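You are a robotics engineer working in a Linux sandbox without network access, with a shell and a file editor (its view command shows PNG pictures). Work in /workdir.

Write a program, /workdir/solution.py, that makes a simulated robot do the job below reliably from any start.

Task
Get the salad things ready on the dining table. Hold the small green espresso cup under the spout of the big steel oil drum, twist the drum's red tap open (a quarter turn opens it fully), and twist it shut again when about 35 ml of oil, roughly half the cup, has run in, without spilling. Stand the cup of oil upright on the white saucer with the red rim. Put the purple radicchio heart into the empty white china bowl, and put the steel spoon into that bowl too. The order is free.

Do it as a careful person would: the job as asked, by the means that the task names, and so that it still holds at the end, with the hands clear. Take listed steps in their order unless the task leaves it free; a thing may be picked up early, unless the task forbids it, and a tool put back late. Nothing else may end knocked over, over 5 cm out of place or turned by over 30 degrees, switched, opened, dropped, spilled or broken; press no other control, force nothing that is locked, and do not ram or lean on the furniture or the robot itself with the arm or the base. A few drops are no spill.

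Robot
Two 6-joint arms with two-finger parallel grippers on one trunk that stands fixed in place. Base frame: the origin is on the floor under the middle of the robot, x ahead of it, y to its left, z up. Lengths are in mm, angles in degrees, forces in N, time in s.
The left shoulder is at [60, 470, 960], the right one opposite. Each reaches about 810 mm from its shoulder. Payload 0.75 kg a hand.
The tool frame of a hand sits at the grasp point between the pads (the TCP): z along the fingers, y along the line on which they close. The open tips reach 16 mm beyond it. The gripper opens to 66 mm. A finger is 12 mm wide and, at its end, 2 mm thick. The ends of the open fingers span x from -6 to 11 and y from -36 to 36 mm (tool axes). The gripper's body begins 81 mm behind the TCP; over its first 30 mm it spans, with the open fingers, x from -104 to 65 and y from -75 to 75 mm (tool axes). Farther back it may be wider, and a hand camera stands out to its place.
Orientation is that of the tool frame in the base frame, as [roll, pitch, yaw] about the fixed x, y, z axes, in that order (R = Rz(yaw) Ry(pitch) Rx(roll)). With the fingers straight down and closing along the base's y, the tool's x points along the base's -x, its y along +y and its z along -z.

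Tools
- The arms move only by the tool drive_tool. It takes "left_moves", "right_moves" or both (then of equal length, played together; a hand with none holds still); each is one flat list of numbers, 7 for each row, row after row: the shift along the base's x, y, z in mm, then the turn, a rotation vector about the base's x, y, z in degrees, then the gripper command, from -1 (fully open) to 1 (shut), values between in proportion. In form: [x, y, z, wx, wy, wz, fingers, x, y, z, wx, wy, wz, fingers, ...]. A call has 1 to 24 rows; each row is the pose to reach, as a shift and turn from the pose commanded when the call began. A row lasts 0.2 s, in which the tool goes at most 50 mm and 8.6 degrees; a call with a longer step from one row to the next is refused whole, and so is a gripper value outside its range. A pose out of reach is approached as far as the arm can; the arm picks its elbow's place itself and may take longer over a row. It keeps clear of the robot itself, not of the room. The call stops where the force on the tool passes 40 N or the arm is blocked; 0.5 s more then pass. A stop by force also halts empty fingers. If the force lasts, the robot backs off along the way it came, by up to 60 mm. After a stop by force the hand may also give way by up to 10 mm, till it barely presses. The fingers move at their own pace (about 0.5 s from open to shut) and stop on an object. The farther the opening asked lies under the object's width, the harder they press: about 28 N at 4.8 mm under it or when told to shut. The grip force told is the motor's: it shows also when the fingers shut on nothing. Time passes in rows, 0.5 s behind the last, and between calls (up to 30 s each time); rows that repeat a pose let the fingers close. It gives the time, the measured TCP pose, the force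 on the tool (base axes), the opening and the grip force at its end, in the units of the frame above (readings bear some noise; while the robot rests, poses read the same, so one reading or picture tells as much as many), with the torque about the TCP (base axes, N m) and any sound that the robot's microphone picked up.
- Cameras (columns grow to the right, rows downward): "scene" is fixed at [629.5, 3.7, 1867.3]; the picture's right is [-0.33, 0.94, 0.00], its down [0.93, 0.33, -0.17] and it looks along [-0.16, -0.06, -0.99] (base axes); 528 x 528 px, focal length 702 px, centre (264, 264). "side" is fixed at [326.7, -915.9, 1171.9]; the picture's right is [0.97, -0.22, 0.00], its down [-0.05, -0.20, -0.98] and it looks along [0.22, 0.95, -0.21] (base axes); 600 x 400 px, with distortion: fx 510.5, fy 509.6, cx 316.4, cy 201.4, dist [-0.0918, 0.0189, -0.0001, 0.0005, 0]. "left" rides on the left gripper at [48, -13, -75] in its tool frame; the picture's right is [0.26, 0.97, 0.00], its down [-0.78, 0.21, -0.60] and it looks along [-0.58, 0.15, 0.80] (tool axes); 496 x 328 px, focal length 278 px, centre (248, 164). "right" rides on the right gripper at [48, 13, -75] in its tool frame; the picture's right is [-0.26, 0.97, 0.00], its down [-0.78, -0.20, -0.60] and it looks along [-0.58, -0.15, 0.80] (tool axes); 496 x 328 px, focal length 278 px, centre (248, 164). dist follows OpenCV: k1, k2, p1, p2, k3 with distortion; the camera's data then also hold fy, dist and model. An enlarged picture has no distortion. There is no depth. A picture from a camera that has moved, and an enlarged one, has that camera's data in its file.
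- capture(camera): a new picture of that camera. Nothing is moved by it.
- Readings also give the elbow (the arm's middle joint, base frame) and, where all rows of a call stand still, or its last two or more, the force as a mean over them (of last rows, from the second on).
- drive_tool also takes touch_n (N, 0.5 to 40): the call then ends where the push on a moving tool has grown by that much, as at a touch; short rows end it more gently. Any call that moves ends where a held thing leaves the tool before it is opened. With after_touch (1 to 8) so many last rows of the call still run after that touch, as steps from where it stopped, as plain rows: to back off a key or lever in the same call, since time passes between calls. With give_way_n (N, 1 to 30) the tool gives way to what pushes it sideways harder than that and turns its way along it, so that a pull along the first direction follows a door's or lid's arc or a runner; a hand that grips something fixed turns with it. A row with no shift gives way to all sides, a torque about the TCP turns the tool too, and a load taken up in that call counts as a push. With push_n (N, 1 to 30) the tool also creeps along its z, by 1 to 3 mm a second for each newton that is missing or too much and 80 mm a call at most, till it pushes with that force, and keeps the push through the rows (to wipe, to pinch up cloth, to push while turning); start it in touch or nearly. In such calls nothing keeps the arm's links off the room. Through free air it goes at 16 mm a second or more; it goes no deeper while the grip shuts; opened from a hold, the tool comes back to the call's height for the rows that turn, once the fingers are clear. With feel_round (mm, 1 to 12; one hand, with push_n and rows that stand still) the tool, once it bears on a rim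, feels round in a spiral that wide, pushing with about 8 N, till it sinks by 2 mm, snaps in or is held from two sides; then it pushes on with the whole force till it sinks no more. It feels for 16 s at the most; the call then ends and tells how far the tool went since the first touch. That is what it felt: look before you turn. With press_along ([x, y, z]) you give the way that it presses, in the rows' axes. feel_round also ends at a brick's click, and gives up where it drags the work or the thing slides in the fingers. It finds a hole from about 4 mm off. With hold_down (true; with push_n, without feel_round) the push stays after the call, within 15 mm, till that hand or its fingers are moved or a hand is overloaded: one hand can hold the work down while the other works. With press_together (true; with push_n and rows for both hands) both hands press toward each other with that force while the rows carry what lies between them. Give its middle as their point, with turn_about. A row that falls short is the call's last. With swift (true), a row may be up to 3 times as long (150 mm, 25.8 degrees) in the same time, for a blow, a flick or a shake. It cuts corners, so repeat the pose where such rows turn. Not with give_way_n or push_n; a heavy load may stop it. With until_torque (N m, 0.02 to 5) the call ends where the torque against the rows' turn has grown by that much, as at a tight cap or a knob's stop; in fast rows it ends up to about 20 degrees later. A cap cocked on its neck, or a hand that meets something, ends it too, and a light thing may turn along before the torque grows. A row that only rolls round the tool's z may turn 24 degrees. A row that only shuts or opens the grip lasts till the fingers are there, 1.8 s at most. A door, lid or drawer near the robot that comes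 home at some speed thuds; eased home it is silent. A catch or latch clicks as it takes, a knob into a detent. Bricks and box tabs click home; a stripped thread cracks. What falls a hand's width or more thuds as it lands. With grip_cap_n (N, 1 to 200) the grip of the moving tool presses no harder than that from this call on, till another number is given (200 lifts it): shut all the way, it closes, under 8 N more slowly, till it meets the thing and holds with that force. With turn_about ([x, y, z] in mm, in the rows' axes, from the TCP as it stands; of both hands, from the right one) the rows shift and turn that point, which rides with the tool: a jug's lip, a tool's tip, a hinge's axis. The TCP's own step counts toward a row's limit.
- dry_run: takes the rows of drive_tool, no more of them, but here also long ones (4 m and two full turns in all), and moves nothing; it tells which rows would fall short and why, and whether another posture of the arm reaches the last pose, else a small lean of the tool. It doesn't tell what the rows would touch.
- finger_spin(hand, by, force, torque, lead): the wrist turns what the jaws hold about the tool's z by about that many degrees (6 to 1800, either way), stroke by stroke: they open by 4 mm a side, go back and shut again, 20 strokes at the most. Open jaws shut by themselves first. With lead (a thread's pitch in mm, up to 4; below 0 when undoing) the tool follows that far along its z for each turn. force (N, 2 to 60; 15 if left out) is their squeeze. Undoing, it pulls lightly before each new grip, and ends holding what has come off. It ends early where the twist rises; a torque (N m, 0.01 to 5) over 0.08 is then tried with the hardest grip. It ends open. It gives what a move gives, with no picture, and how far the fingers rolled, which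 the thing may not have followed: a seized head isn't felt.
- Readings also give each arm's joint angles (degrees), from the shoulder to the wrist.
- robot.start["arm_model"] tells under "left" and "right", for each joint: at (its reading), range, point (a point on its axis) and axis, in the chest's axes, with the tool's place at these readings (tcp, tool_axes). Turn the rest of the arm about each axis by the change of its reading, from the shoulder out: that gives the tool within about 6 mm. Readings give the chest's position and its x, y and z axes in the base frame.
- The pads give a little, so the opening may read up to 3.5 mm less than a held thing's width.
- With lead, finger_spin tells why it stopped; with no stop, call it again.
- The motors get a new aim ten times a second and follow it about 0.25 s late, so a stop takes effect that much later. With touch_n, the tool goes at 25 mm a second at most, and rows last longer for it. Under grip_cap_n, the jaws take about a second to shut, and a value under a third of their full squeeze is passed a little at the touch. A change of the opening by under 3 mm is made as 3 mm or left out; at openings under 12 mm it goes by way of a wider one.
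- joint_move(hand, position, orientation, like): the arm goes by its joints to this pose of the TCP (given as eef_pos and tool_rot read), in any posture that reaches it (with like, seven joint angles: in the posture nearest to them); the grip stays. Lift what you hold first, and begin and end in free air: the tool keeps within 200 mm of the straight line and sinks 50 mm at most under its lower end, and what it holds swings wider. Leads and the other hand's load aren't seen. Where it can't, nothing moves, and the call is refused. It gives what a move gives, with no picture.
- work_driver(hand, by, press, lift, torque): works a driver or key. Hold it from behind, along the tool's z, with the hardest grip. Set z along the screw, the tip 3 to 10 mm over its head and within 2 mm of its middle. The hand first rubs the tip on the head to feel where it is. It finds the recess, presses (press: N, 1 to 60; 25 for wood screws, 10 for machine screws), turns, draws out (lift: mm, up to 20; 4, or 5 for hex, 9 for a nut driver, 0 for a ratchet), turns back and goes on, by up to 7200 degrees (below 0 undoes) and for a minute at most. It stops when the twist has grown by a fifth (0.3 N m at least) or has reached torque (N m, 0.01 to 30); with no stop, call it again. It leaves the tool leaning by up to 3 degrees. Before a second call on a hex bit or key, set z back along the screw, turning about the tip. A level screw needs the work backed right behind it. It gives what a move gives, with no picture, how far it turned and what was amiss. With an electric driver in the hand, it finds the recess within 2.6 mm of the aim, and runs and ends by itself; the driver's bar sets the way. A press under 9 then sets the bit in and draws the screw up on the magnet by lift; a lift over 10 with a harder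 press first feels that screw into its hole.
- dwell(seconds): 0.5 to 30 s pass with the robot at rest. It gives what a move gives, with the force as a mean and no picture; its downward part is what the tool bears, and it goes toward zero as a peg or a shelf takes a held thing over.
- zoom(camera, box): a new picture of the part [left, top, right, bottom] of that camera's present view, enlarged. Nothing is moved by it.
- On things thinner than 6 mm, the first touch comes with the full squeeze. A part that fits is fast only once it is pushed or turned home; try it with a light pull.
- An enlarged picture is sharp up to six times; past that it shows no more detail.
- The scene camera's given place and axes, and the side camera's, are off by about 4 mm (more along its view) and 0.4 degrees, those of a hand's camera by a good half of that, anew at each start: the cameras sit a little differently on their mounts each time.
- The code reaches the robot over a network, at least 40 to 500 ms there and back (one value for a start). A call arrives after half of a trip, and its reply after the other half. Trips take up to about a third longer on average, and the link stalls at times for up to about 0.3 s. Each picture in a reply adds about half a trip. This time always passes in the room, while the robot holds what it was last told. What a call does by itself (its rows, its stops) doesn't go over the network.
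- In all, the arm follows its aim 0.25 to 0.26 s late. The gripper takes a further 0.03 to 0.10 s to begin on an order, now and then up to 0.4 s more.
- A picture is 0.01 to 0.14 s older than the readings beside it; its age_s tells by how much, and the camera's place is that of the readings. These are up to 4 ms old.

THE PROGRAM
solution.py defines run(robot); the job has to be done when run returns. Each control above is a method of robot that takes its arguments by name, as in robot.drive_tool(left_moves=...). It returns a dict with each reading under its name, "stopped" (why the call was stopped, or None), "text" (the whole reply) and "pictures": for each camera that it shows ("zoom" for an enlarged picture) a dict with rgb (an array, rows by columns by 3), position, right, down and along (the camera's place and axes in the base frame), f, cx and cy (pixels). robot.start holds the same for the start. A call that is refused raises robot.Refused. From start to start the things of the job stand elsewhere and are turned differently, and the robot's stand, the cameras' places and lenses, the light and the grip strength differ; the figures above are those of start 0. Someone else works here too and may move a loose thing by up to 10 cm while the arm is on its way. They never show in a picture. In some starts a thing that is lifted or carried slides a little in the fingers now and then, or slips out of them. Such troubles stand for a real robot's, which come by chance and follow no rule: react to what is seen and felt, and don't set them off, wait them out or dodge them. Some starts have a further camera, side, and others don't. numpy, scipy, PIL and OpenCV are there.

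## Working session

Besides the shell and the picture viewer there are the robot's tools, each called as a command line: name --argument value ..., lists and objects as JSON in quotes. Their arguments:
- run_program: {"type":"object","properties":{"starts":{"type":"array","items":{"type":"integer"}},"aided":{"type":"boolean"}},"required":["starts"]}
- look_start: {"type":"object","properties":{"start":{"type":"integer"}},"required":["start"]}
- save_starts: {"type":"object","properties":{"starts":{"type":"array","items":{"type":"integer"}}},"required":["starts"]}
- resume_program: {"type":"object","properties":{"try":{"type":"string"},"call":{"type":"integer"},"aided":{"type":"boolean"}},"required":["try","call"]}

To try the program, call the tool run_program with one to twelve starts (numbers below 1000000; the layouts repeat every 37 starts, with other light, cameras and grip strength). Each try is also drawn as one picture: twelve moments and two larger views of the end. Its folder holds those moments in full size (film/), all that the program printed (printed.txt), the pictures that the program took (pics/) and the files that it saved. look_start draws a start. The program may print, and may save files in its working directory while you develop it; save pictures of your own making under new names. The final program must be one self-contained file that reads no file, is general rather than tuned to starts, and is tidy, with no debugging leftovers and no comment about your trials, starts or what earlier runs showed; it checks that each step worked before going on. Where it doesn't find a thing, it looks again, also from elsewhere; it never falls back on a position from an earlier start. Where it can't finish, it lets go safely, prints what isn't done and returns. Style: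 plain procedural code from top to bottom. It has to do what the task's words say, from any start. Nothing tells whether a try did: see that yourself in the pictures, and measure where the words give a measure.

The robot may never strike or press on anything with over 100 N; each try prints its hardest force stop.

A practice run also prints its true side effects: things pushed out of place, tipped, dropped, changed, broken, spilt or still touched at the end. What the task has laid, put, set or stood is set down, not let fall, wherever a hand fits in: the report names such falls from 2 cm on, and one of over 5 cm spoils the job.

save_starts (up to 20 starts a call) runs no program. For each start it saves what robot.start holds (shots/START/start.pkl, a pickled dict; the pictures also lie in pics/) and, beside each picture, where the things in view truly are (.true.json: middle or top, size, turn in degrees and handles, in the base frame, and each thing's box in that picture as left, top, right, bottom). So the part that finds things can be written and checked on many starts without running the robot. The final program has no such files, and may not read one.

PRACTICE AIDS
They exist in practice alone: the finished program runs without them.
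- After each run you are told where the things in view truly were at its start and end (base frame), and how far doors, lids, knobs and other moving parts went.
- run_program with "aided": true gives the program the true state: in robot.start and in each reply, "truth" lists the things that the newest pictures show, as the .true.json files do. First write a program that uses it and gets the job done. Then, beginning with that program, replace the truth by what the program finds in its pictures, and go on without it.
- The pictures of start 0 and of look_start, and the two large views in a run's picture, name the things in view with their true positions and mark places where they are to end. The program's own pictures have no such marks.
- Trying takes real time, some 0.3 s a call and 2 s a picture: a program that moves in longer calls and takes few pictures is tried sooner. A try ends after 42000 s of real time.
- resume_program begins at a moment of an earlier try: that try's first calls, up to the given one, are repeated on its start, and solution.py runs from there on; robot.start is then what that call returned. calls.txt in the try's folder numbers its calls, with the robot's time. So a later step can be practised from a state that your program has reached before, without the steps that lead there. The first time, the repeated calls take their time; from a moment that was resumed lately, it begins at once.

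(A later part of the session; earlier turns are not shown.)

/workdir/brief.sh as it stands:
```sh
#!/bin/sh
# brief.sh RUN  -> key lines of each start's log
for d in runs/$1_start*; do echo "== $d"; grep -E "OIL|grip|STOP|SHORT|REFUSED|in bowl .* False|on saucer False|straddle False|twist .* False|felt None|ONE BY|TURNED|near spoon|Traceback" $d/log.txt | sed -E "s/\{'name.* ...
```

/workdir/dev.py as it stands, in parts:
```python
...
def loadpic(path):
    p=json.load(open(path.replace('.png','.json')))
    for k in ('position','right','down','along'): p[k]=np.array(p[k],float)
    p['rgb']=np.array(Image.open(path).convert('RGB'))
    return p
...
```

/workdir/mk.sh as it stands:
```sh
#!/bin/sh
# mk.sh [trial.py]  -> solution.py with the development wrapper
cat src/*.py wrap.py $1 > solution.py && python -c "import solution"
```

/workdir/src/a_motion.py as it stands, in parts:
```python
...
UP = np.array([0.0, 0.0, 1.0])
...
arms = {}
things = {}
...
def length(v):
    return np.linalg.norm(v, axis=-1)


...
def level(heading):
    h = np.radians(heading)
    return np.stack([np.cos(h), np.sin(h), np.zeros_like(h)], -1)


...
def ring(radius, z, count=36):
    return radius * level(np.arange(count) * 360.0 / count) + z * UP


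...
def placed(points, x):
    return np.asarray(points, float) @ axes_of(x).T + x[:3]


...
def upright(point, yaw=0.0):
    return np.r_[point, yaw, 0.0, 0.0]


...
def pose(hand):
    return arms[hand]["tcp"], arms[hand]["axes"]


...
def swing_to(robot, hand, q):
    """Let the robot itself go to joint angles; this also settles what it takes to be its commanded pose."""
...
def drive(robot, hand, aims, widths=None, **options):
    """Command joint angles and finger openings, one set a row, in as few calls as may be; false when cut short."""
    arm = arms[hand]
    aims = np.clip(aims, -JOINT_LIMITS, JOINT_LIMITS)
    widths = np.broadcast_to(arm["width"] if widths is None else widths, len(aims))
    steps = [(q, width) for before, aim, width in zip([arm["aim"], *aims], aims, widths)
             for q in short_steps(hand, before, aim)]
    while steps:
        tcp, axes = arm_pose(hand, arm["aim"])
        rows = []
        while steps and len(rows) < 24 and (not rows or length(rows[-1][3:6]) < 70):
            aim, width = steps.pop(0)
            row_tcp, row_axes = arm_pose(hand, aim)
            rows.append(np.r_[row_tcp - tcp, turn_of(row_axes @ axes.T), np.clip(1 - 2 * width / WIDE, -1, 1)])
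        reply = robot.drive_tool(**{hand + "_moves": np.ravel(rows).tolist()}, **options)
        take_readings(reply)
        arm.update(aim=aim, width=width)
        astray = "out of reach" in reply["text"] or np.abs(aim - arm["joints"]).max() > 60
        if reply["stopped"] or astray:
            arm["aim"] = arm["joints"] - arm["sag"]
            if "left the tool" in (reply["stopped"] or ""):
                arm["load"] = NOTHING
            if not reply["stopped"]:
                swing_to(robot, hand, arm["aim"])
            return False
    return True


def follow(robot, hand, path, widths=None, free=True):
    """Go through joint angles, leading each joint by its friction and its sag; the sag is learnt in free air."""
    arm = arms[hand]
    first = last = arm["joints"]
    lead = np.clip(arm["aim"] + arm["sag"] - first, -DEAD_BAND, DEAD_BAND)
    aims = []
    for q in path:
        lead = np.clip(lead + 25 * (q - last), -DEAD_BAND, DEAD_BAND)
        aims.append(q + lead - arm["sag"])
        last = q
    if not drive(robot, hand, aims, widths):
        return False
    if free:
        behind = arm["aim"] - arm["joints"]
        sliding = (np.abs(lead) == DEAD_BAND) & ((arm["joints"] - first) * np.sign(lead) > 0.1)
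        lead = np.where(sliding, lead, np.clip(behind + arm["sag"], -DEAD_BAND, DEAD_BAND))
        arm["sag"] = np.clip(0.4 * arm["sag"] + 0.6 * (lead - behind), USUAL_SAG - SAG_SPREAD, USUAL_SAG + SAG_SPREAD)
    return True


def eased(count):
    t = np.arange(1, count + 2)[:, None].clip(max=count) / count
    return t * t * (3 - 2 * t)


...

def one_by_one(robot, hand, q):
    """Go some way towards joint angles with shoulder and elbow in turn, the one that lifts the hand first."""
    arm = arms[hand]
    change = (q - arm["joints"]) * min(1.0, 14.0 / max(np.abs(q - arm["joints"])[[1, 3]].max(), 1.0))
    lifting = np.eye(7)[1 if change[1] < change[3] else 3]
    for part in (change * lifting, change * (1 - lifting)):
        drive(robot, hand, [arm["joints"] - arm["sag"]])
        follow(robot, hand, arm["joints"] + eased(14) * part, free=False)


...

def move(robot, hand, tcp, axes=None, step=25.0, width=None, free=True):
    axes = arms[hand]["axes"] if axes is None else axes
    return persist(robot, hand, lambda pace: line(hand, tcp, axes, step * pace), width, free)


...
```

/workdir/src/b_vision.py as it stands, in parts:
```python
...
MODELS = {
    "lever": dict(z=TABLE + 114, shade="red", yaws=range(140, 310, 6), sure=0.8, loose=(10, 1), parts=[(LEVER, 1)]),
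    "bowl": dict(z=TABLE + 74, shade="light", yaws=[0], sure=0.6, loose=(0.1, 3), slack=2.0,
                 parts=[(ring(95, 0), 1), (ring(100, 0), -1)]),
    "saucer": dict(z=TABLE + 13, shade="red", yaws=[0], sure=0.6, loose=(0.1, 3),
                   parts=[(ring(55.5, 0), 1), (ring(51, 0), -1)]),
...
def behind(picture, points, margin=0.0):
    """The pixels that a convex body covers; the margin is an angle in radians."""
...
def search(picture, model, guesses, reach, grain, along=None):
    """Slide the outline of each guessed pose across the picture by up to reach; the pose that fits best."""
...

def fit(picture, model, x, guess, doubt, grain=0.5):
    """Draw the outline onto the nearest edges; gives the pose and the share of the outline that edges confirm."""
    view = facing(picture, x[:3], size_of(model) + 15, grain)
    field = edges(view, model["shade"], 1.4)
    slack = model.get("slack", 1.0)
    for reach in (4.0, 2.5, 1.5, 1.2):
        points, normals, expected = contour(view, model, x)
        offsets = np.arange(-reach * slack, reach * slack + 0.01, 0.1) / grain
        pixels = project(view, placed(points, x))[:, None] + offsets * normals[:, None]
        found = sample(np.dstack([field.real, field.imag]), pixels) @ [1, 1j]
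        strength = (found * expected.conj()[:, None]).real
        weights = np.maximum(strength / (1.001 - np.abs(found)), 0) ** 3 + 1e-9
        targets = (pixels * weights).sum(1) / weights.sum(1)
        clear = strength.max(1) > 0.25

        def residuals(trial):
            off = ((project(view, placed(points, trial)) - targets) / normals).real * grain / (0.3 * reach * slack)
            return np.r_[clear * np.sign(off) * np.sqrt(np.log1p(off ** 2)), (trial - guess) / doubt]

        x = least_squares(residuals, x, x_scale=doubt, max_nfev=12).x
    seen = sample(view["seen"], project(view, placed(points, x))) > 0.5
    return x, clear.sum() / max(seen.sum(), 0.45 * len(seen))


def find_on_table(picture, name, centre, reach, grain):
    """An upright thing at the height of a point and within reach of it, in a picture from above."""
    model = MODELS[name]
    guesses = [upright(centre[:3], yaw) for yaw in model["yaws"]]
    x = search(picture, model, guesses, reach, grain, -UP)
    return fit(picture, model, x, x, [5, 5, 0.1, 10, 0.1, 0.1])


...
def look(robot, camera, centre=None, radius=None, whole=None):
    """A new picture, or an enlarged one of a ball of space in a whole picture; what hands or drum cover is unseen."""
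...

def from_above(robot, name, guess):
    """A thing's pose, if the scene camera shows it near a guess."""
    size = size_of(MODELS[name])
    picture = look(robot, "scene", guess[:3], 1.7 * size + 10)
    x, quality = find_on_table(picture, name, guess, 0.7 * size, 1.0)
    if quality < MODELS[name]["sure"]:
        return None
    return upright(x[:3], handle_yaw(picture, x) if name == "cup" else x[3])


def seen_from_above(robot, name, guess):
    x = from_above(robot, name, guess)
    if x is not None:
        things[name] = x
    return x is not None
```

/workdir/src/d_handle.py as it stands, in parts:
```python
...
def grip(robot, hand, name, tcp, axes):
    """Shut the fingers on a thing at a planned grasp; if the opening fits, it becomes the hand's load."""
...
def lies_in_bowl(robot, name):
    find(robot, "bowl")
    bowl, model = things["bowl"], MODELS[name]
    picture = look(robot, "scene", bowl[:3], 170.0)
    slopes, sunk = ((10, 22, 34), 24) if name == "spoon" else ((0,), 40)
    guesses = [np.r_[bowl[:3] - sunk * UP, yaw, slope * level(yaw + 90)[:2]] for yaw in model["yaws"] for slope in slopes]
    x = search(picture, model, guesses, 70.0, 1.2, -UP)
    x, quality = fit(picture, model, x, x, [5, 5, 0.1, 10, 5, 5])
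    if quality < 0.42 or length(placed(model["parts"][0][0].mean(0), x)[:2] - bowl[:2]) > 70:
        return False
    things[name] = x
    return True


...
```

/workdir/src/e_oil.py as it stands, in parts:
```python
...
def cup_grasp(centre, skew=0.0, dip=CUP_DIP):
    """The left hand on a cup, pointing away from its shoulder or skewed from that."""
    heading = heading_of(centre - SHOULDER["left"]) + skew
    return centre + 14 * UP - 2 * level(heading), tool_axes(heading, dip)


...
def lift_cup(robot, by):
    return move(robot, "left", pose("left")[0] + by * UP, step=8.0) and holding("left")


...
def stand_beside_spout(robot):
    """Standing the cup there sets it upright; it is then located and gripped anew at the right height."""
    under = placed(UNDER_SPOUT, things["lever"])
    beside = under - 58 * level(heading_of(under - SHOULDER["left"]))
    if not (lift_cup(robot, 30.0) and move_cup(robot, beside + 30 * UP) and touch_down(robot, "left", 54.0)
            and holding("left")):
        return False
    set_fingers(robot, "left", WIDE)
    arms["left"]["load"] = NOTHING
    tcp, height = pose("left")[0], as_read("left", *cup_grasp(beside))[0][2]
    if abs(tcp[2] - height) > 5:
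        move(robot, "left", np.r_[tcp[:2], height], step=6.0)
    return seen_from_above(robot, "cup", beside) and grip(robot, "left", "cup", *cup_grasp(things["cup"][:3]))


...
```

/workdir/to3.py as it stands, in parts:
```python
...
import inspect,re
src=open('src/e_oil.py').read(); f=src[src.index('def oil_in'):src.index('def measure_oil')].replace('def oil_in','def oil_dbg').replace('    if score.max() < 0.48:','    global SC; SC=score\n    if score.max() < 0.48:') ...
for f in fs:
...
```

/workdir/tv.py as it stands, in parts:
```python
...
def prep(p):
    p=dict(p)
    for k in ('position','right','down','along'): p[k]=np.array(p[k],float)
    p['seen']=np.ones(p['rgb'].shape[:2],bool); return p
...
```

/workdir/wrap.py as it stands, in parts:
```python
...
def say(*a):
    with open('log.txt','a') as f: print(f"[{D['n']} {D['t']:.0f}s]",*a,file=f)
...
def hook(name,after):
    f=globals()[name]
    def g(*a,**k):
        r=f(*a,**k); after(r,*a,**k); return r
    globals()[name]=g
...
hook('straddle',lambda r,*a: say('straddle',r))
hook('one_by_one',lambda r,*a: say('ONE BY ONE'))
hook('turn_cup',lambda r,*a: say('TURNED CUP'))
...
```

```bash
cd /workdir && grep -nE "top|near|in bowl|bowlfit|grip|touch" runs/035_start76/log.txt | sed -n 8,60p | cut -c1-170; cat tb.py
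```

```text
10:[18 20s] near spoon [504.1 -93.5 799.  199.2   0.   -0. ] q0.94 true [ 505.  -98.  799. -158.    4.] err [-0.9  4.5  0. ]
17:[24 31s] touch True
19:[26 35s] grip spoon True 0.0 bias [ 0.7  4.2 -0.7]
22:[29 42s] top bowl [ 700.6 -217.   864.    -1.2] q1.00 true [ 700. -219.  864.  135.    0.] err [0.6 2.  0. ]
27:[33 50s] touch False
30:[38 60s] top bowl [ 697.9 -218.2  864.1    2.5] q0.93 true [ 700. -219.  864.  135.    0.] err [-2.1  0.8  0.1]
31:[39 60s] bowlfit [ 709.4 -185.9  840.1   61.   -31.8   14.8] q0.43
32:[39 60s] in bowl spoon False None {'name': 'spoon', 'centre': [718.0, -180.0, 846.0], 'size': [189.0, 39.0, 18.0], 'yaw': -109.0, 'tilt': 109, 'foot_top_z': [784.0, 90
33:[41 60s] top spoon [ 594.4 -204.1  799.   273.1] q0.59 true [ 718. -180.  846. -109.  109.] err [-123.6  -24.1  -47. ]
34:[42 60s] top spoon [560.3 163.4 799.   97.3] q0.58 true [ 718. -180.  846. -109.  109.] err [-157.7  343.4  -47. ]
35:[42 60s] top spoon [577.3  25.3 799.   85.9] q0.44 true [ 718. -180.  846. -109.  109.] err [-140.7  205.3  -47. ]
36:[43 60s] top spoon [573.1  27.5 799.   97.3] q0.46 true [ 718. -180.  846. -109.  109.] err [-144.9  207.5  -47. ]
39:[48 85s] top spoon [ 546.  -280.3  799.   133. ] q0.52 true [ 718. -180.  846. -109.  109.] err [-172.  -100.3  -47. ]
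42:[52 96s] near spoon [ 529.2 -247.9  799.   306.9   -0.    -0. ] q0.56 true [ 718. -180.  846. -109.  109.] err [-188.8  -67.9  -47. ]
49:[58 107s] touch True
51:[60 111s] grip spoon True 0.0 bias [16.1 -0.8 -0.4]
54:[65 126s] top bowl [ 700.9 -217.4  864.1    1.1] q0.97 true [ 700. -219.  864.  135.    0.] err [0.9 1.6 0.1]
59:[69 134s] touch False
62:[75 146s] top bowl [ 698.1 -218.3  864.1    1.8] q0.94 true [ 700. -219.  864.  135.    0.] err [-1.9  0.7  0.1]
63:[76 146s] bowlfit [ 709.2 -185.7  840.1   61.5  -32.7   13.3] q0.43
64:[76 146s] in bowl spoon False None {'name': 'spoon', 'centre': [718.0, -180.0, 846.0], 'size': [189.0, 39.0, 18.0], 'yaw': -109.0, 'tilt': 109, 'foot_top_z': [784.0, 9
65:[78 146s] top spoon [ 594.4 -203.8  799.   273.2] q0.58 true [ 718. -180.  846. -109.  109.] err [-123.6  -23.8  -47. ]
66:[79 146s] top spoon [560.4 163.6 799.   97.2] q0.61 true [ 718. -180.  846. -109.  109.] err [-157.6  343.6  -47. ]
67:[79 146s] top spoon [577.2  25.3 799.   85.8] q0.43 true [ 718. -180.  846. -109.  109.] err [-140.8  205.3  -47. ]
68:[80 146s] top spoon [573.1  27.5 799.   97.3] q0.47 true [ 718. -180.  846. -109.  109.] err [-144.9  207.5  -47. ]
71:[85 170s] top spoon [ 545.1 -279.3  799.   133.1] q0.51 true [ 718. -180.  846. -109.  109.] err [-172.9  -99.3  -47. ]
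74:[89 180s] near spoon [ 535.3 -248.4  799.   301.6   -0.    -0. ] q0.54 true [ 718. -180.  846. -109.  109.] err [-182.7  -68.4  -47. ]
77:[95 193s] top spoon [ 544.8 -278.9  799.   132.9] q0.52 true [ 718. -180.  846. -109.  109.] err [-173.2  -98.9  -47. ]
78:[97 193s] top spoon [ 594.4 -203.9  799.   273.1] q0.58 true [ 718. -180.  846. -109.  109.] err [-123.6  -23.9  -47. ]
79:[98 193s] top spoon [561.4 163.7 799.   95.8] q0.73 true [ 718. -180.  846. -109.  109.] err [-156.6  343.7  -47. ]
82:[102 211s] near spoon [566.5 162.6 799.   95.7   0.    0. ] q0.54 true [ 718. -180.  846. -109.  109.] err [-151.5  342.6  -47. ]
85:[108 224s] top spoon [560.3 163.4 799.   97.4] q0.58 true [ 718. -180.  846. -109.  109.] err [-157.7  343.4  -47. ]
86:[110 224s] top spoon [ 594.6 -205.5  799.   273.2] q0.59 true [ 718. -180.  846. -109.  109.] err [-123.4  -25.5  -47. ]
87:[111 224s] top spoon [573.1  27.3 799.   97.4] q0.45 true [ 718. -180.  846. -109.  109.] err [-144.9  207.3  -47. ]
88:[112 224s] top spoon [ 894.4 -123.1  799.   121.7] q0.62 true [ 718. -180.  846. -109.  109.] err [176.4  56.9 -47. ]
91:[117 247s] top spoon [ 544.9 -279.1  799.   133. ] q0.50 true [ 718. -180.  846. -109.  109.] err [-173.1  -99.1  -47. ]
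94:[121 257s] near spoon [ 535.3 -248.5  799.   301.3   -0.    -0. ] q0.55 true [ 718. -180.  846. -109.  109.] err [-182.7  -68.5  -47. ]
101:[127 269s] touch True
103:[129 273s] grip spoon True 0.0 bias [22.6 -0.2 -0.9]
106:[134 288s] top bowl [ 700.4 -216.8  864.1   -1.6] q0.95 true [ 700. -219.  864.  135.    0.] err [0.4 2.2 0.1]
111:[138 296s] touch False
114:[144 308s] top bowl [ 695.9 -219.8  864.1    2.4] q0.93 true [ 698. -221.  864.  135.    0.] err [-2.1  1.2  0.1]
115:[145 308s] bowlfit [ 718.9 -191.1  840.1  254.    38.4   -4.1] q0.89
116:[145 308s] in bowl spoon True [ 718.9 -191.1  840.1  254.    38.4   -4.1] {'name': 'spoon', 'centre': [723.0, -187.0, 844.0], 'size': [189.0, 39.0, 18.0], 'yaw': -109
117:[146 308s] top saucer [378.7   3.2 803.1   0. ] q1.00 true [381.   4. 803. -69.   0.] err [-2.3 -0.8  0.1]
118:[147 308s] top cup [470.6  91.7 816.   -0.7] q0.99 true [475.4  88.9 816.  140.    0. ] err [-4.8  2.8  0. ]
119:[148 308s] top radicchio [654.6 -35.1 816.   52. ] q1.00 true [ 658.  -35.  816. -135.    0.] err [-3.4 -0.1  0. ]
122:[152 321s] near radicchio [652.8 -40.9 817.6  52.1   0.   -0. ] q1.00 true [ 658.  -35.  816. -135.    0.] err [-5.2 -5.9  1.6]
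124:[154 323s] near radicchio [653.7 -41.1 818.1  52.2   0.   -0. ] q1.02 true [ 658.  -35.  816. -135.    0.] err [-4.3 -6.1  2.1]
126:[156 328s] grip radicchio True 55.8 bias [ 0.3 -6.7  1.1]
129:[159 336s] top bowl [ 698.6 -218.2  864.1   -3.3] q0.97 true [ 698. -221.  864.  135.    0.] err [0.6 2.8 0.1]
134:[163 344s] touch False
137:[169 356s] top bowl [ 696.2 -219.8  864.2    1.3] q0.96 true [ 698. -221.  864.  134.    0.] err [-1.8  1.2  0.2]
exec(open('tv.py').read().split("def one")[0])
import re,json
# spoon/radicchio quality in an EMPTY bowl (first zoom of the bowl in each run)
for d in sorted(glob.glob('runs/03[34]*')):
    l=[l for l in open(d+'/log.txt') if 'top bowl' in l][0]
    b=upright([float(v) for v in re.findall(r'-?\d+\.?\d*',l.split('top bowl')[1])[:3]])
    p=prep(dev.loadpic(d+'/pics/006_zoom.png')); o=''
    for name in ('spoon','radicchio'):
        model=MODELS[name]
        slopes, sunk = ((10, 22, 34), 24) if name == "spoon" else ((0,), 40)
        guesses = [np.r_[b[:3] - sunk * UP, yaw, slope * level(yaw + 90)[:2]] for yaw in model["yaws"] for slope in slopes]
        x = search(p, model, guesses, 70.0, 1.2, -UP); x, q = fit(p, model, x, x, [5, 5, 0.1, 10, 5, 5])
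        o+=f' {name} {q:.2f} d{length(placed(model["parts"][0][0].mean(0), x)[:2] - b[:2]):.0f}'
    print(d[5:],o)
```

```bash
cd /workdir && cat tv.py | head -40; cat tcup2.py | head -30; ls runs/035_start76/pics | head -30; cat dev.py | head -30
```

```text
import glob
for f in sorted(glob.glob('src/*.py')): exec(open(f).read())
import dev,time,sys
from PIL import Image
np.set_printoptions(precision=1,suppress=True,linewidth=200)
NAMES={'cup':'espresso cup','saucer':'saucer','radicchio':'radicchio heart','bowl':'china bowl','spoon':'spoon','lever':'oil tap'}
def true_pose(T,n):
    t=T.get(NAMES[n])
    if t is None: return None
    c=np.array(t['centre'],float); yaw=t.get('yaw',0)
    if n=='cup': c=c-11*level(yaw)
    if n=='saucer': c[2]=803
    if n=='bowl': c[2]=864
    if n=='radicchio': yaw+=90
    if n=='lever': c=np.array([*t['pivot'][:2],904.]); yaw=225+t['now']
    return upright(c,yaw)
def layout(s):
    st,T=dev.load(s); T={**T.get('side',{}),**T['scene']}; things.clear()
    for n in MODELS:
        t=true_pose(T,n); things[n]=t if t is not None else upright([679,71,904],225)
def prep(p):
    p=dict(p)
    for k in ('position','right','down','along'): p[k]=np.array(p[k],float)
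    p['seen']=np.ones(p['rgb'].shape[:2],bool); return p
def drawn(p,model,x,size=240,rad=None):
    rad=rad or size_of(model)+20
    v=facing(p,x[:3],rad,2*rad/size); im=np.clip(v['rgb'],0,255).astype(np.uint8); im[~v['seen']]=im[~v['seen']]//2+np.uint8([0,0,90])
    for a in project(v,placed(contour(v,model,x)[0],x)): cv2.circle(im,(int(a.real),int(a.imag)),1,(0,255,255),-1)
    return cv2.resize(im,(size,size))
def sheet(ims,cols,path='/tmp/m.png'):
    ims=ims+[0*ims[0]]*(-len(ims)%cols)
    Image.fromarray(np.vstack([np.hstack(ims[i:i+cols]) for i in range(0,len(ims),cols)])).save(path)
def one(s):
    st,T=dev.load(s); p=prep(st['pictures']['scene']); out=f'{s:2d} '; bad=[]; things.clear()
    for n in ['lever','bowl','saucer','radicchio','cup','spoon']:
        t=true_pose(T['scene'],n); out+=f'| {n[:3]} '
        for k,(x,q) in enumerate(search_table(p,n)):
            e=x[:2]-t[:2] if t is not None else np.zeros(2)
            out+=f'{q:.2f}'+('* ' if length(e)<22 else ' ')
            if length(e)<22: things.setdefault(n,x)
exec(open('tcup.py').read().split("if __name__")[0])
C=cases()
import types
def make_edges(fn):
    def edges(view, shade, blur):
        layers=fn(view['rgb'])
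        down, right = np.gradient(np.atleast_3d(cv2.GaussianBlur(layers, (0, 0), blur)), axis=(0, 1))
        slope = (right + 1j * down) * blur / 0.12
        slope = slope[..., 0] * np.abs(slope[..., 0])
        return view["seen"] * slope / (np.abs(slope) + 1)
    return edges
G={'plain':lambda rgb:9*np.maximum(-redness(rgb),-0.02),'tanh':lambda rgb:1.5*np.tanh(6*np.maximum(-redness(rgb),-0.02)),
   'tanh2':lambda rgb:np.tanh(9*np.maximum(-redness(rgb),-0.02)),'clip':lambda rgb:9*np.clip(-redness(rgb),-0.02,0.15)}
for gname in G:
  for body in (0,1):
    edges=make_edges(G[gname]); M=dict(MODELS['cup']); 
    if body: M['parts']=M['parts'][:1]
    rng=np.random.default_rng(0); bad=[]; Q=[]; D=[]; pair=[]; prev=None
    for i,(f,p,old,true,q) in enumerate(C):
        if i==41: continue
        first=length(true[:3]-p['position'])>129
        res=[]
        for k in range(5):
            g=upright(true[:3]+np.r_[rng.uniform(-12,12,2),0] if first else old[:3]+rng.uniform(-4,4,3),true[3])
            x,qq=find_near(p,M,g,45. if first else 15.); res.append(np.r_[x[:3]-true[:3],qq])
        res=np.array(res); med=np.median(res,0); Q.append(res[:,3].min())
        if i==40: print('   case40',res.round(2).tolist())
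        else:
            D.append((med[:3]+true[:3]-old[:3])@unit(true[:3]-p['position']))
            if length(res[:,:3]+true[:3]-old[:3]).max()>8: bad.append((i,round(float(length(res[:,:3]+true[:3]-old[:3]).max())),round(float(res[:,3].min()),2)))
000_left.json
000_left.png
000_right.json
000_right.png
000_scene.json
000_scene.png
000_side.json
000_side.png
003_scene.json
003_scene.png
004_zoom.json
004_zoom.png
005_scene.json
005_scene.png
006_zoom.json
006_zoom.png
007_scene.json
007_scene.png
008_zoom.json
008_zoom.png
009_scene.json
009_scene.png
010_zoom.json
010_zoom.png
011_scene.json
011_scene.png
012_zoom.json
012_zoom.png
013_scene.json
013_scene.png
import json,pickle,numpy as np,cv2
from PIL import Image
def load(s):
    st=pickle.load(open(f'shots/{s}/start.pkl','rb'))
    T={}
    for c in st['pictures']:
        T[c]={t['name']:t for t in json.load(open(f'shots/{s}/pics/000_{c}.true.json'))['things']}
    return st,T
def loadpic(path):
    p=json.load(open(path.replace('.png','.json')))
    for k in ('position','right','down','along'): p[k]=np.array(p[k],float)
    p['rgb']=np.array(Image.open(path).convert('RGB'))
    return p
def proj(p,P):
    d=np.asarray(P,float)-p['position']
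    x=d@p['right']/(d@p['along']); y=d@p['down']/(d@p['along'])
    if 'dist' in p:
        k=p['dist']; r2=x*x+y*y; s=1+k[0]*r2+k[1]*r2*r2
        return np.stack([p['cx']+p['f']*x*s,p['cy']+p['fy']*y*s],-1)
    return np.stack([p['cx']+p['f']*x,p['cy']+p['f']*y],-1)
def ray(p,uv):
    uv=np.asarray(uv,float)
    x=(uv[...,0]-p['cx'])/p['f']; y=(uv[...,1]-p['cy'])/p.get('fy',p['f'])
    if 'dist' in p:
        k=p['dist']; x0,y0=x,y
        for _ in range(8):
            r2=x*x+y*y; s=1+k[0]*r2+k[1]*r2*r2; x,y=x0/s,y0/s
    return x[...,None]*p['right']+y[...,None]*p['down']+p['along']
def onz(p,uv,z):
    r=ray(p,uv); return p['position']+r*((z-p['position'][2])/r[...,2])[...,None]
```

```bash
cd /workdir && cat > tsp3.py <<'EOF'
exec(open('tv.py').read().split("def one")[0])
import re,inspect
src=open('src/b_vision.py').read()
f=src[src.index('def fit('):src.index('def find_on_table')]
f=f.replace('return x, clear.sum() / max(seen.sum(), 0.45 * len(seen))','S[:]=clear.reshape(-1,60).mean(1); return x, clear.sum() / max(seen.sum(), 0.45 * len(seen))')
S=[]; exec(f)
def nums(s): return [float(v) for v in re.findall(r'-?\d+\.?\d*',s)]
rows=[]
for d in sorted(glob.glob('runs/03[0-5]_start*')):
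    for l in open(d+'/log.txt'):
        m=re.match(r'\[(\d+) \d+s\] (near|top) spoon \[([^]]*)\] q([\d.]+) .*err \[([^]]*)\]',l)
        if not m: continue
        n=int(m[1]); x=upright(nums(m[3])[:3],nums(m[3])[3]); err=length(np.array(nums(m[5]))[:2])
        fs=glob.glob(f'{d}/pics/{n:03d}_*.png')
        if not fs: continue
        p=prep(dev.loadpic(fs[0]))
        x,q=fit(p,MODELS['spoon'],x,x,[5,5,.1,10,.1,.1])
        rows.append((m[2],err<25,round(q,2),round(S[0],2),round(S[1],2),d[5:],n))
for kind in ('top','near'):
    T=sorted([r for r in rows if r[0]==kind and r[1]],key=lambda r:min(r[3:5])); F=sorted([r for r in rows if r[0]==kind and not r[1]],key=lambda r:-min(r[3:5]))
    print(kind,'true',len(T),[tuple(map(str,r[2:])) for r in T[:8]]); print(kind,'false',len(F),[tuple(map(str,r[2:])) for r in F[:10]])
EOF
python tsp3.py
```

```text
top true 73 [('0.82', '0.68', '0.97', '035_start58', '15'), ('0.84', '0.72', '0.97', '035_start58', '14'), ('0.85', '0.73', '0.97', '035_start60', '15'), ('0.86', '0.73', '0.98', '035_start62', '15'), ('0.84', '0.75', '0.93', '031_start46', '14'), ('0.86', '0.77', '0.95', '031_start46', '15'), ('0.88', '0.78', '0.98', '030_start10', '14'), ('0.88', '0.78', '0.98', '034_start50', '14')]
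top false 11 [('0.58', '0.42', '0.75', '035_start76', '97'), ('0.53', '0.37', '0.7', '035_start76', '48'), ('0.48', '0.2', '0.75', '031_start63', '13'), ('0.48', '0.2', '0.75', '033_start63', '13'), ('0.48', '0.2', '0.75', '034_start63', '13'), ('0.54', '0.18', '0.9', '035_start76', '98'), ('0.39', '0.13', '0.65', '031_start63', '14'), ('0.39', '0.13', '0.65', '033_start63', '14'), ('0.39', '0.13', '0.65', '034_start63', '14'), ('0.78', '0.13', '0.73', '035_start76', '95')]
near true 0 []
near false 3 [('0.09', '0.0', '0.08', '035_start76', '52'), ('0.33', '0.0', '0.67', '035_start76', '102'), ('0.0', '0.0', '0.0', '035_start76', '121')]
```

```bash
cd /workdir && cat > tb2.py <<'EOF'
exec(open('tv.py').read().split("def one")[0])
import re
def nums(s): return [float(v) for v in re.findall(r'-?\d+\.?\d*',s)]
def test(p,b,name,reach):
    model=MODELS[name]
    slopes, sunk = ((10, 22, 34), 24) if name == "spoon" else ((0,), 40)
    guesses = [np.r_[b[:3] - sunk * UP, yaw, slope * level(yaw + 90)[:2]] for yaw in model["yaws"] for slope in slopes]
    x = search(p, model, guesses, reach, 1.2, -UP); x, q = fit(p, model, x, x, [5, 5, 0.1, 10, 5, 5])
    return round(q,2),round(length(x[:2]-b[:2]))
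E=[];T=[];R=[]
for d in sorted(glob.glob('runs/03[3-5]_start*')):
    L=open(d+'/log.txt').read().split('\n')
    tops=[(i,l) for i,l in enumerate(L) if 'top bowl' in l]
    if not tops or not glob.glob(d+'/pics/006_zoom.png'): continue
    b=upright(nums(tops[0][1].split('top bowl')[1])[:3])
    E.append(test(prep(dev.loadpic(d+'/pics/006_zoom.png')),b,'spoon',55.)+(d[5:],))
    for i,l in enumerate(L):
        if 'in bowl' in l:
            n=int(l[1:].split()[0]); b=upright(nums([t for k,t in tops if k<i][-1].split('top bowl')[1])[:3])
            name=l.split('in bowl ')[1].split()[0]
            c=nums(l.split("'centre'")[1])[:2]
            (T if name=='spoon' else R).append(test(prep(dev.loadpic(f'{d}/pics/{n:03d}_zoom.png')),b,name,55.)+(round(length(np.array(c)-b[:2])),d[5:]))
print('empty',sorted(E)[::-1][:6]); print('spoon',sorted(T)[:6],'far',sorted(T,key=lambda r:-r[2])[:4]); print('rad',sorted(R)[:6],'far',sorted(R,key=lambda r:-r[2])[:4])
EOF
python tb2.py | sed 's/np.float64//g'
```

```text
Traceback (most recent call last):
  File "/workdir/tb2.py", line 22, in <module>
    (T if name=='spoon' else R).append(test(prep(dev.loadpic(f'{d}/pics/{n:03d}_zoom.png')),b,name,55.)+(round(length(np.array(c)-b[:2])),d[5:]))
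                                                 ~~~~~~~~~~~^^^^^^^^^^^^^^^^^^^^^^^^^^^^^^
  File "/workdir/dev.py", line 10, in loadpic
    p=json.load(open(path.replace('.png','.json')))
                ~~~~^^^^^^^^^^^^^^^^^^^^^^^^^^^^^^
FileNotFoundError: [Errno 2] No such file or directory: 'runs/033_start38/pics/041_zoom.json'
```

```bash
cd /workdir && ls runs/035_start76/pics/*.png | xargs -n1 basename | tr '\n' ' ' | cut -c1-900; echo; sed -n 14,42p runs/035_start76/calls.txt | cut -c1-100
```

```text
000_left.png 000_right.png 000_scene.png 000_side.png 003_scene.png 004_zoom.png 005_scene.png 006_zoom.png 007_scene.png 008_zoom.png 009_scene.png 010_zoom.png 011_scene.png 012_zoom.png 013_scene.png 014_zoom.png 015_zoom.png 019_right.png 034_zoom.png 046_zoom.png 047_zoom.png 048_scene.png 049_zoom.png 050_zoom.png 052_zoom.png 055_right.png 059_zoom.png 064_right.png 082_zoom.png 094_zoom.png 095_zoom.png 096_scene.png 097_zoom.png 098_zoom.png 099_zoom.png 102_right.png 106_zoom.png 111_right.png 118_zoom.png 119_scene.png 120_zoom.png 121_zoom.png 126_right.png 133_zoom.png 134_scene.png 135_zoom.png 136_zoom.png 137_zoom.png 140_right.png 143_zoom.png 148_right.png 163_zoom.png 174_zoom.png 175_zoom.png 176_zoom.png 177_zoom.png 178_zoom.png 183_right.png 185_right.png 191_zoom.png 202_zoom.png 203_zoom.png 204_zoom.png 205_zoom.png 206_zoom.png 210_left.png 212_left.png 227_zoo

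14 10.4 s zoom
15 11.7 s zoom
16 18.0 s drive_tool
17 19.7 s drive_tool
18 19.8 s capture
19 22.4 s drive_tool
20 24.2 s drive_tool
21 26.3 s drive_tool
22 27.9 s drive_tool
23 30.1 s drive_tool
24 31.2 s drive_tool
25 32.4 s drive_tool
26 35.1 s drive_tool
27 36.9 s drive_tool
28 42.4 s drive_tool
29 42.6 s zoom
30 45.4 s drive_tool
31 47.4 s drive_tool
32 48.7 s drive_tool
33 50.0 s drive_tool
34 51.6 s drive_tool
35 53.8 s drive_tool
36 59.2 s drive_tool
37 60.1 s joint_move
38 60.2 s zoom
39 60.5 s zoom
40 63.2 s capture
41 65.7 s zoom
42 69.4 s zoom
```

```bash
cd /workdir && cat >> dev.py <<'EOF'
def pic_of(d,call):
    import glob
    calls=[int(l.split()[0]) for l in open(d+'/calls.txt') if l.split() and l.split()[-1] in ('zoom','capture')]
    fs=[f for f in sorted(glob.glob(d+'/pics/*.png')) if '/000_' not in f]
    return loadpic(fs[calls.index(call)]) if call in calls and len(calls)==len(fs) else None
EOF
python - <<'EOF'
import re
s=open('/workdir/tsp3.py').read()
s=s.replace("""        fs=glob.glob(f'{d}/pics/{n:03d}_*.png')
        if not fs: continue
        p=prep(dev.loadpic(fs[0]))""","""        p=dev.pic_of(d,n)
        if p is None: continue
        p=prep(p)""")
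open('/workdir/tsp3.py','w').write(s)
s=open('/workdir/tb2.py').read()
s=s.replace("""            (T if name=='spoon' else R).append(test(prep(dev.loadpic(f'{d}/pics/{n:03d}_zoom.png')),""","""            if dev.pic_of(d,n) is None: continue
            (T if name=='spoon' else R).append(test(prep(dev.pic_of(d,n)),""")
open('/workdir/tb2.py','w').write(s)
EOF
(python tsp3.py > /tmp/a.txt &  python tb2.py | sed 's/np.float64//g'; wait; cat /tmp/a.txt)
```

```text
empty [((0.33), 55, '035_start40'), ((0.22), 55, '034_start53'), ((0.22), 54, '035_start76'), ((0.22), 54, '033_start41'), ((0.22), 51, '034_start47'), ((0.21), 53, '034_start45')]
spoon [((0.43), 34, 43, '035_start76'), ((0.44), 34, 43, '035_start76'), ((0.55), 57, 36, '035_start58'), ((0.57), 48, 49, '034_start63'), ((0.65), 37, 46, '033_start41'), ((0.73), 40, 43, '034_start51')] far [((0.84), 58, 59, '035_start61'), ((0.95), 42, 57, '035_start40'), ((0.92), 45, 52, '035_start60'), ((0.88), 50, 51, '033_start43')]
rad [((0.0), 14, 194, '034_start63'), ((0.0), 37, 188, '033_start63'), ((0.6), 35, 27, '034_start63'), ((0.75), 31, 45, '033_start63'), ((0.77), 35, 32, '035_start40'), ((0.8), 28, 24, '034_start54')] far [((0.0), 14, 194, '034_start63'), ((0.0), 37, 188, '033_start63'), ((0.75), 31, 45, '033_start63'), ((1.0), 36, 45, '035_start59')]
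top true 76 [('0.82', '0.68', '0.97', '035_start58', '15'), ('0.84', '0.72', '0.97', '035_start58', '14'), ('0.85', '0.73', '0.97', '033_start63', '16'), ('0.85', '0.73', '0.97', '035_start60', '15'), ('0.86', '0.73', '0.98', '035_start62', '15'), ('0.84', '0.75', '0.93', '031_start46', '14'), ('0.86', '0.77', '0.95', '031_start46', '15'), ('0.87', '0.77', '0.97', '034_start63', '16')]
top false 24 [('0.6', '0.5', '0.63', '035_start76', '112'), ('0.59', '0.43', '0.75', '035_start76', '41'), ('0.58', '0.43', '0.73', '035_start76', '97'), ('0.58', '0.42', '0.75', '035_start76', '78'), ('0.53', '0.43', '0.4', '035_start76', '42'), ('0.58', '0.4', '0.77', '035_start76', '110'), ('0.51', '0.42', '0.38', '035_start76', '79'), ('0.52', '0.37', '0.68', '035_start76', '48'), ('0.51', '0.33', '0.68', '035_start76', '95'), ('0.5', '0.32', '0.68', '035_start76', '85')]
near true 37 [('0.58', '0.43', '0.73', '033_start42', '18'), ('0.77', '0.57', '0.97', '034_start63', '19'), ('0.81', '0.58', '0.92', '033_start38', '19'), ('0.78', '0.58', '0.97', '033_start63', '19'), ('0.81', '0.62', '1.0', '035_start60', '19'), ('0.74', '0.65', '0.83', '031_start38', '19'), ('0.86', '0.65', '0.95', '031_start46', '18'), ('0.82', '0.67', '0.98', '031_start63', '19')]
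near false 5 [('0.58', '0.62', '0.55', '035_start76', '52'), ('0.56', '0.57', '0.55', '035_start76', '89'), ('0.57', '0.6', '0.55', '035_start76', '121'), ('0.62', '0.42', '0.78', '030_start26', '18'), ('0.54', '0.13', '0.95', '035_start76', '102')]
```

```bash
cd /workdir && python - <<'EOF'
s=open('/workdir/tb2.py').read()
s=s.replace("    model=MODELS[name]\n","    model=MODELS[name]; p['seen']=behind(p,placed(ring(RR,-7),b)); reach=70.\n").replace("E=[];","RR=float(sys.argv[1]); E=[];")
open('/workdir/tb2.py','w').write(s)
EOF
(python tb2.py 76 > /tmp/a.txt &  python tb2.py 68 | sed 's/np.float64//g'; wait; sed 's/np.float64//g' /tmp/a.txt)
```

```text
empty [((0.15), 67, '035_start59'), ((0.14), 67, '034_start44'), ((0.13), 63, '035_start76'), ((0.13), 60, '035_start74'), ((0.13), 60, '034_start47'), ((0.1), 68, '034_start51')]
spoon [((0.37), 20, 43, '035_start76'), ((0.38), 29, 43, '035_start76'), ((0.45), 37, 36, '035_start58'), ((0.65), 35, 36, '035_start77'), ((0.65), 49, 49, '034_start63'), ((0.69), 39, 43, '034_start51')] far [((0.71), 57, 59, '035_start61'), ((0.94), 42, 57, '035_start40'), ((0.95), 45, 52, '035_start60'), ((0.83), 51, 51, '033_start43')]
rad [((0.0), 14, 194, '034_start63'), ((0.0), 38, 188, '033_start63'), ((0.58), 35, 27, '034_start63'), ((0.8), 28, 24, '034_start54'), ((0.85), 32, 28, '035_start57'), ((0.92), 17, 23, '034_start38')] far [((0.0), 14, 194, '034_start63'), ((0.0), 38, 188, '033_start63'), ((0.97), 35, 45, '033_start63'), ((1.02), 36, 45, '035_start59')]
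empty [((0.14), 67, '035_start59'), ((0.14), 66, '034_start44'), ((0.12), 60, '034_start47'), ((0.09), 64, '035_start75'), ((0.09), 63, '035_start62'), ((0.09), 27, '035_start40')]
spoon [((0.37), 29, 43, '035_start76'), ((0.37), 45, 43, '035_start76'), ((0.46), 37, 36, '035_start58'), ((0.66), 49, 49, '034_start63'), ((0.69), 30, 36, '035_start77'), ((0.69), 34, 46, '033_start41')] far [((0.81), 57, 59, '035_start61'), ((0.9), 42, 57, '035_start40'), ((0.97), 45, 52, '035_start60'), ((0.78), 49, 51, '033_start43')]
rad [((0.0), 14, 194, '034_start63'), ((0.0), 38, 188, '033_start63'), ((0.58), 35, 27, '034_start63'), ((0.8), 28, 24, '034_start54'), ((0.8), 34, 30, '035_start76'), ((0.85), 31, 37, '035_start77')] far [((0.0), 14, 194, '034_start63'), ((0.0), 38, 188, '033_start63'), ((0.93), 34, 45, '033_start63'), ((1.0), 36, 45, '035_start59')]
```

```bash
cd /workdir && python - <<'EOF'
def sub(path, old, new):
    s=open(path).read(); assert s.count(old)==1,(path,old,s.count(old)); open(path,'w').write(s.replace(old,new))
A='src/a_motion.py'
s=open(A).read()
i=s.index('def one_by_one'); j=s.index('def move(')
s=s[:i]+'''def zigzag(first, path):
    """The same path with the hand bobbing up, so that shoulder and elbow of a stretched arm always turn the same way."""
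    rows = []
    for before, q in zip([first, *path], path):
        if (q[1] - before[1]) * (q[3] - before[3]) <= 0 and min(before[3], q[3]) < 55:
            crest = (before + q) / 2
            crest[[1, 3]] = np.minimum(before, q)[[1, 3]] - 0.2
            rows += [(before + crest) / 2, crest, (crest + q) / 2]
        rows.append(q)
    return np.array(rows)


def persist(robot, hand, plan, width=None, free=True):
    """Follow a path that is planned for a pace, the fingers keeping step if a new opening is given.

    Joint friction reads as a force, most of all when shoulder and elbow of a stretched arm turn against each
    other. So a move that is stopped is taken up again more slowly, and in a zigzag.
    """
    arm = arms[hand]
    for pace in (1.0, 0.5, 0.4, 0.3):
        path = plan(pace) if pace == 1.0 else zigzag(arm["joints"], plan(pace))
        widths = None if width is None else arm["width"] + eased(len(path) - 1)[:, 0] * (width - arm["width"])
        if follow(robot, hand, path, widths, free):
            return True
    return False


'''+s[j:]
open(A,'w').write(s)
sub(A,'''        astray = "out of reach" in reply["text"] or np.abs(aim - arm["joints"]).max() > 60
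        if reply["stopped"] or astray:
''','''        cut_short = reply["stopped"] or "out of reach" in reply["text"]
        if cut_short or np.abs(aim - arm["joints"]).max() > 60:
''')
sub(A,'''                swing_to(robot, hand, arm["aim"])
            return False
''','''                swing_to(robot, hand, arm["aim"])
            return not (cut_short or steps)
''')
sub(A,'''    if free:
        behind''','''    if free and np.allclose(arm["aim"], aims[-1]):
        behind''')
B='src/b_vision.py'
sub(B,'''def from_above(robot, name, guess):
''','''def from_above(robot, name, guess, sure=None):
''')
sub(B,'''    if quality < MODELS[name]["sure"]:
        return None
    return upright(x[:3], handle''','''    if quality < (sure or MODELS[name]["sure"]):
        return None
    return upright(x[:3], handle''')
Dh='src/d_handle.py'
sub(Dh,'''    picture = look(robot, "scene", bowl[:3], 170.0)
''','''    picture = look(robot, "scene", bowl[:3], 170.0)
    picture["seen"] &= behind(picture, placed(ring(76, -7), bowl))
''')
sub(Dh,'''    if quality < 0.42 or length(placed(model["parts"][0][0].mean(0), x)[:2] - bowl[:2]) > 70:
        return False
    things[name] = x
    return True
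''','''    if quality > 0.26:
        things[name] = x
    return quality > 0.26
''')
E='src/e_oil.py'
sub(E,'''    """Standing the cup there sets it upright; it is then located and gripped anew at the right height."""
''','''    """Standing the cup there sets it upright; it is located, unless the hand hides it, and gripped at the right height."""
''')
sub(E,'''    return seen_from_above(robot, "cup", beside) and grip(robot, "left", "cup", *cup_grasp(things["cup"][:3]))
''','''    cup = from_above(robot, "cup", beside, 0.38)
    things["cup"] = upright(beside) if cup is None else cup
    return grip(robot, "left", "cup", *cup_grasp(things["cup"][:3]))
''')
sub('wrap.py',"hook('one_by_one',lambda r,*a: say('ONE BY ONE'))","hook('zigzag',lambda r,f,p: say('ZIGZAG',len(p),len(r)))")
sub('brief.sh','ONE BY','ZIGZAG')
EOF
grep -n "STOP\|in bowl\|grip" runs/035_start61/log.txt | cut -c1-150 | head; grep -n "STOP\|in bowl\|grip" runs/035_start62/log.txt | cut -c1-150 | head; ls runs/035_start6[12]/state*; cat tr6.py; sed -n 34,40p runs/035_start61/log.txt | cut -c1-200
```

```text
19:[26 39s] grip spoon True 0.0 bias [ 3.1  1.7 -1.3]
28:[37 65s] STOPPED drive_tool stopped in row 3 (right hand): the force on the tool passed its limit at 40 N (the readings are from after the stop); t
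29:[37 65s]   r 8 at [ 698.  -174.5  876.2] [ 13.  53. 133.] err [ 22.5   3.8 -74.2] rot 0.9 gap 33.9 q [ 27.  59.  37. -12.  49. 152.] F [-31. -16.  
30:[38 67s] STOPPED drive_tool stopped in row 6 (right hand): the force on the tool passed its limit at 40 N (the readings are from after the stop); t
31:[38 67s]   r 14 at [ 693.1 -175.7  879.7] [ 12.  54. 132.] err [ 17.6   2.6 -70.7] rot 1.6 gap 33.9 q [ 28.  57.  38. -12.  49. 152.] F [-19.  -9. 
32:[40 70s] STOPPED drive_tool stopped in row 7 (right hand): the force on the tool passed its limit at 40 N (the readings are from after the stop); t
33:[40 70s]   r 15 at [ 696.8 -174.1  911.2] [ 13.  51. 133.] err [  0.2  -0.  -86.9] rot 6.7 gap 33.9 q [ 28.  55.  39. -12.  49. 152.] F [6. 1. 4.] 
40:[48 89s] in bowl spoon True [ 699.2 -160.1  840.1  257.8   38.4    0.7] {'name': 'spoon', 'centre': [703.0, -160.0, 848.0], 'size': [189.0, 39.0, 1
50:[59 110s] grip radicchio True 53.7 bias [ 6.4 -9.8 -4.9]
59:[68 129s] STOPPED drive_tool stopped in row 3 (right hand): the force on the tool passed its limit at 40 N (the readings are from after the stop); 
20:[26 42s] grip spoon True 0.0 bias [  8.5 -21.   -1.9]
33:[41 71s] in bowl spoon True [ 711.  -259.4  840.1  126.7  -20.5  -30.4] {'name': 'spoon', 'centre': [717.0, -266.0, 843.0], 'size': [189.0, 39.0, 1
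43:[52 93s] grip radicchio True 56.8 bias [  6.3  -7.7 -11.6]
53:[62 114s] STOPPED drive_tool stopped in row 2 (right hand): the force on the tool passed its limit at 40 N (the readings are from after the stop); 
54:[62 114s]   r 27 at [ 655.2 -224.3  921.1] [-7. 65.  2.] err [ 285.   191.  -138.8] rot 21.1 gap 65.8 q [ 26.  52.  37. -14.  70.  38.] F [-27. -14
55:[63 116s] STOPPED drive_tool stopped in row 6 (right hand): the force on the tool passed its limit at 40 N (the readings are from after the stop); 
56:[63 116s]   r 59 at [ 654.  -226.7  920.1] [-7. 66.  2.] err [ 283.8  188.6 -139.8] rot 21.0 gap 65.8 q [ 26.  52.  38. -14.  70.  37.] F [-27. -14
57:[65 119s] STOPPED drive_tool stopped in row 7 (right hand): the force on the tool passed its limit at 40 N (the readings are from after the stop); 
58:[65 119s]   r 15 at [ 655.8 -225.1  959.2] [-2. 63.  6.] err [   8.6    5.3 -107.8] rot 9.3 gap 65.8 q [ 26.  48.  38. -14.  70.  37.] F [-18.  -8.
64:[73 140s] in bowl radicchio True [ 671.2 -214.5  824.1    8.    -8.8    3.1] {'name': 'radicchio heart', 'centre': [674.0, -217.0, 827.0], 'size': 
runs/035_start61/state_014_survey.pkl
runs/035_start61/state_048_put_in_bowl.pkl
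runs/035_start61/state_050_survey.pkl
runs/035_start61/state_081_put_in_bowl.pkl
runs/035_start61/state_082_survey.pkl
runs/035_start61/state_092_pick_cup.pkl
runs/035_start61/state_104_stand_beside_spout.pkl
runs/035_start61/state_114_hold_under_spout.pkl
runs/035_start61/state_132_feel_lever.pkl
runs/035_start61/state_151_measure_oil.pkl
runs/035_start61/state_163_measure_oil.pkl
runs/035_start61/state_174_measure_oil.pkl
runs/035_start61/state_185_fill_cup.pkl
runs/035_start61/state_185_work_tap.pkl
runs/035_start62/state_014_survey.pkl
runs/035_start62/state_041_put_in_bowl.pkl
runs/035_start62/state_043_survey.pkl
runs/035_start62/state_073_put_in_bowl.pkl
runs/035_start62/state_074_survey.pkl
runs/035_start62/state_084_pick_cup.pkl
runs/035_start62/state_095_stand_beside_spout.pkl
runs/035_start62/state_105_hold_under_spout.pkl
runs/035_start62/state_124_feel_lever.pkl
runs/035_start62/state_136_measure_oil.pkl
runs/035_start62/state_148_measure_oil.pkl
runs/035_start62/state_163_measure_oil.pkl
runs/035_start62/state_176_fill_cup.pkl
runs/035_start62/state_176_work_tap.pkl

def trial(robot):
    s=robot.start
    say(s['text'])
    restore(robot,'026_start3/state_155')
    take_readings(s)
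    c=placed([50,-20,-10],things['lever'])
    ims=[]
    def z(cam,centre,rad):
        whole=robot.capture(camera=cam)['pictures'][cam]
        whole={k:np.asarray(whole[k]) for k in ("rgb", "position", "right", "down", "along", "f", "cx", "cy")}
        if rad is None: return whole['rgb']
        m=project(whole,centre); h=whole['f']*rad/((centre-whole['position'])@whole['along'])
        return robot.zoom(camera=cam,box=[int(m.real-h),int(m.imag-h),int(m.real+h),int(m.imag+h)])['pictures']['zoom']['rgb']
    for a in (('scene',c,130),('side',c,130),('left',c,None),('right',c,None),('scene',placed([30,0,0],things['lever']),55),('side',placed([30,0,0],things['lever']),55)):
        im=np.array(z(*a)); ims.append(cv2.resize(im,(500,500)) if a[2] else np.pad(cv2.resize(im,(500,331)),((0,169),(0,0),(0,0))))
    Image.fromarray(np.vstack([np.hstack(ims[:3]),np.hstack(ims[3:])])).save('views.png')
[42 74s]   r 15 at [ 671.7 -181.3  866.5] [ 10.  59. 129.] err [ 0.7 -0.6  0.9] rot 0.3 gap 33.9 q [ 28.  55.  44. -12.  52. 152.] F [6. 2. 4.] sag [1.4 0.6] 
[42 74s] ONE BY ONE
[43 78s]   r 19 at [ 673.9 -179.1  933.2] [ 12.  54. 131.] err [ -1.6  -0.8 -17.2] rot 2.0 gap 33.9 q [ 28.  49.  44. -12.  52. 153.] F [ 6.  4. -7.] sag [1.4 0.6] 
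[45 88s]   r 43 at [ 368.5 -415.8 1060.1] [ 9. 53. -0.] err [-1.7 -0.5  0.2] rot 2.3 gap 33.9 q [ 10. -32. 127.  -1.  47.   1.] F [13.  4.  4.] sag [0.9 0.8] 
[47 89s] top bowl [ 696.2 -218.2  864.1    0.2] q0.86 true [ 700. -219.  864.  135.    0.] err [-3.8  0.8  0.1]
[48 89s] bowlfit [ 699.2 -160.1  840.1  257.8   38.4    0.7] q0.85
[48 89s] in bowl spoon True [ 699.2 -160.1  840.1  257.8   38.4    0.7] {'name': 'spoon', 'centre': [703.0, -160.0, 848.0], 'size': [189.0, 39.0, 18.0], 'yaw': -106.0, 'tilt': 37, 'foot_top_z': [784.0
```

```bash
cd /workdir && cat tr7.py; cat tr4.py
```

```text
def trial(robot):
    _run(robot); say('POUR OUT', oil, D['T'].get('espresso cup'))
    things.pop('saucer',None); find(robot,'saucer'); s=things['saucer'][:3]; things.pop('saucer')
    seen_from_above(robot,'cup',s+21*UP); c=things['cup']
    off=np.abs(wrap(c[3]-heading_of(c[:3]-SHOULDER['left'])-SKEWS))
    k=(skew_costs(c[:3],['cup'])+3*np.maximum(np.minimum(off-42,154-off),0)**2).argmin()
    if not take_cup(robot,*cup_grasp(c[:3],SKEWS[k])): print('no pour'); return
    lift_cup(robot,90.)
    q=arms['left']['joints']; follow(robot,'left',[q+[0,0,0,0,0,0,k] for k in np.arange(5,170,5)*(1 if q[6]<0 else -1)]); robot.dwell(seconds=10)
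    print('read',round(oil['ml'],1))
def pour_out(robot):
    lift_cup(robot,60.)
    t,R=pose('left'); move(robot,'left',t+[-110,-20,0],R)
    q=arms['left']['joints']; follow(robot,'left',[q+[0,0,0,0,0,0,k] for k in np.arange(5,170,5)*np.sign(-q[6])]); robot.dwell(seconds=10)
def trial(robot):
    restore(robot,'022_start7/state_094')
    pour_out(robot)
```

```bash
cd /workdir && python - <<'EOF'
s=open('tr7.py').read()
s=s.replace("    lift_cup(robot,90.)\n","    lift_cup(robot,90.); t,R=pose('left'); p=placed([150,60,0],things['lever']); move(robot,'left',np.r_[p[:2],t[2]],R,step=8.)\n")
open('tr7.py','w').write(s)
EOF
./mk.sh tr7.py
```

```text
(no output)
```

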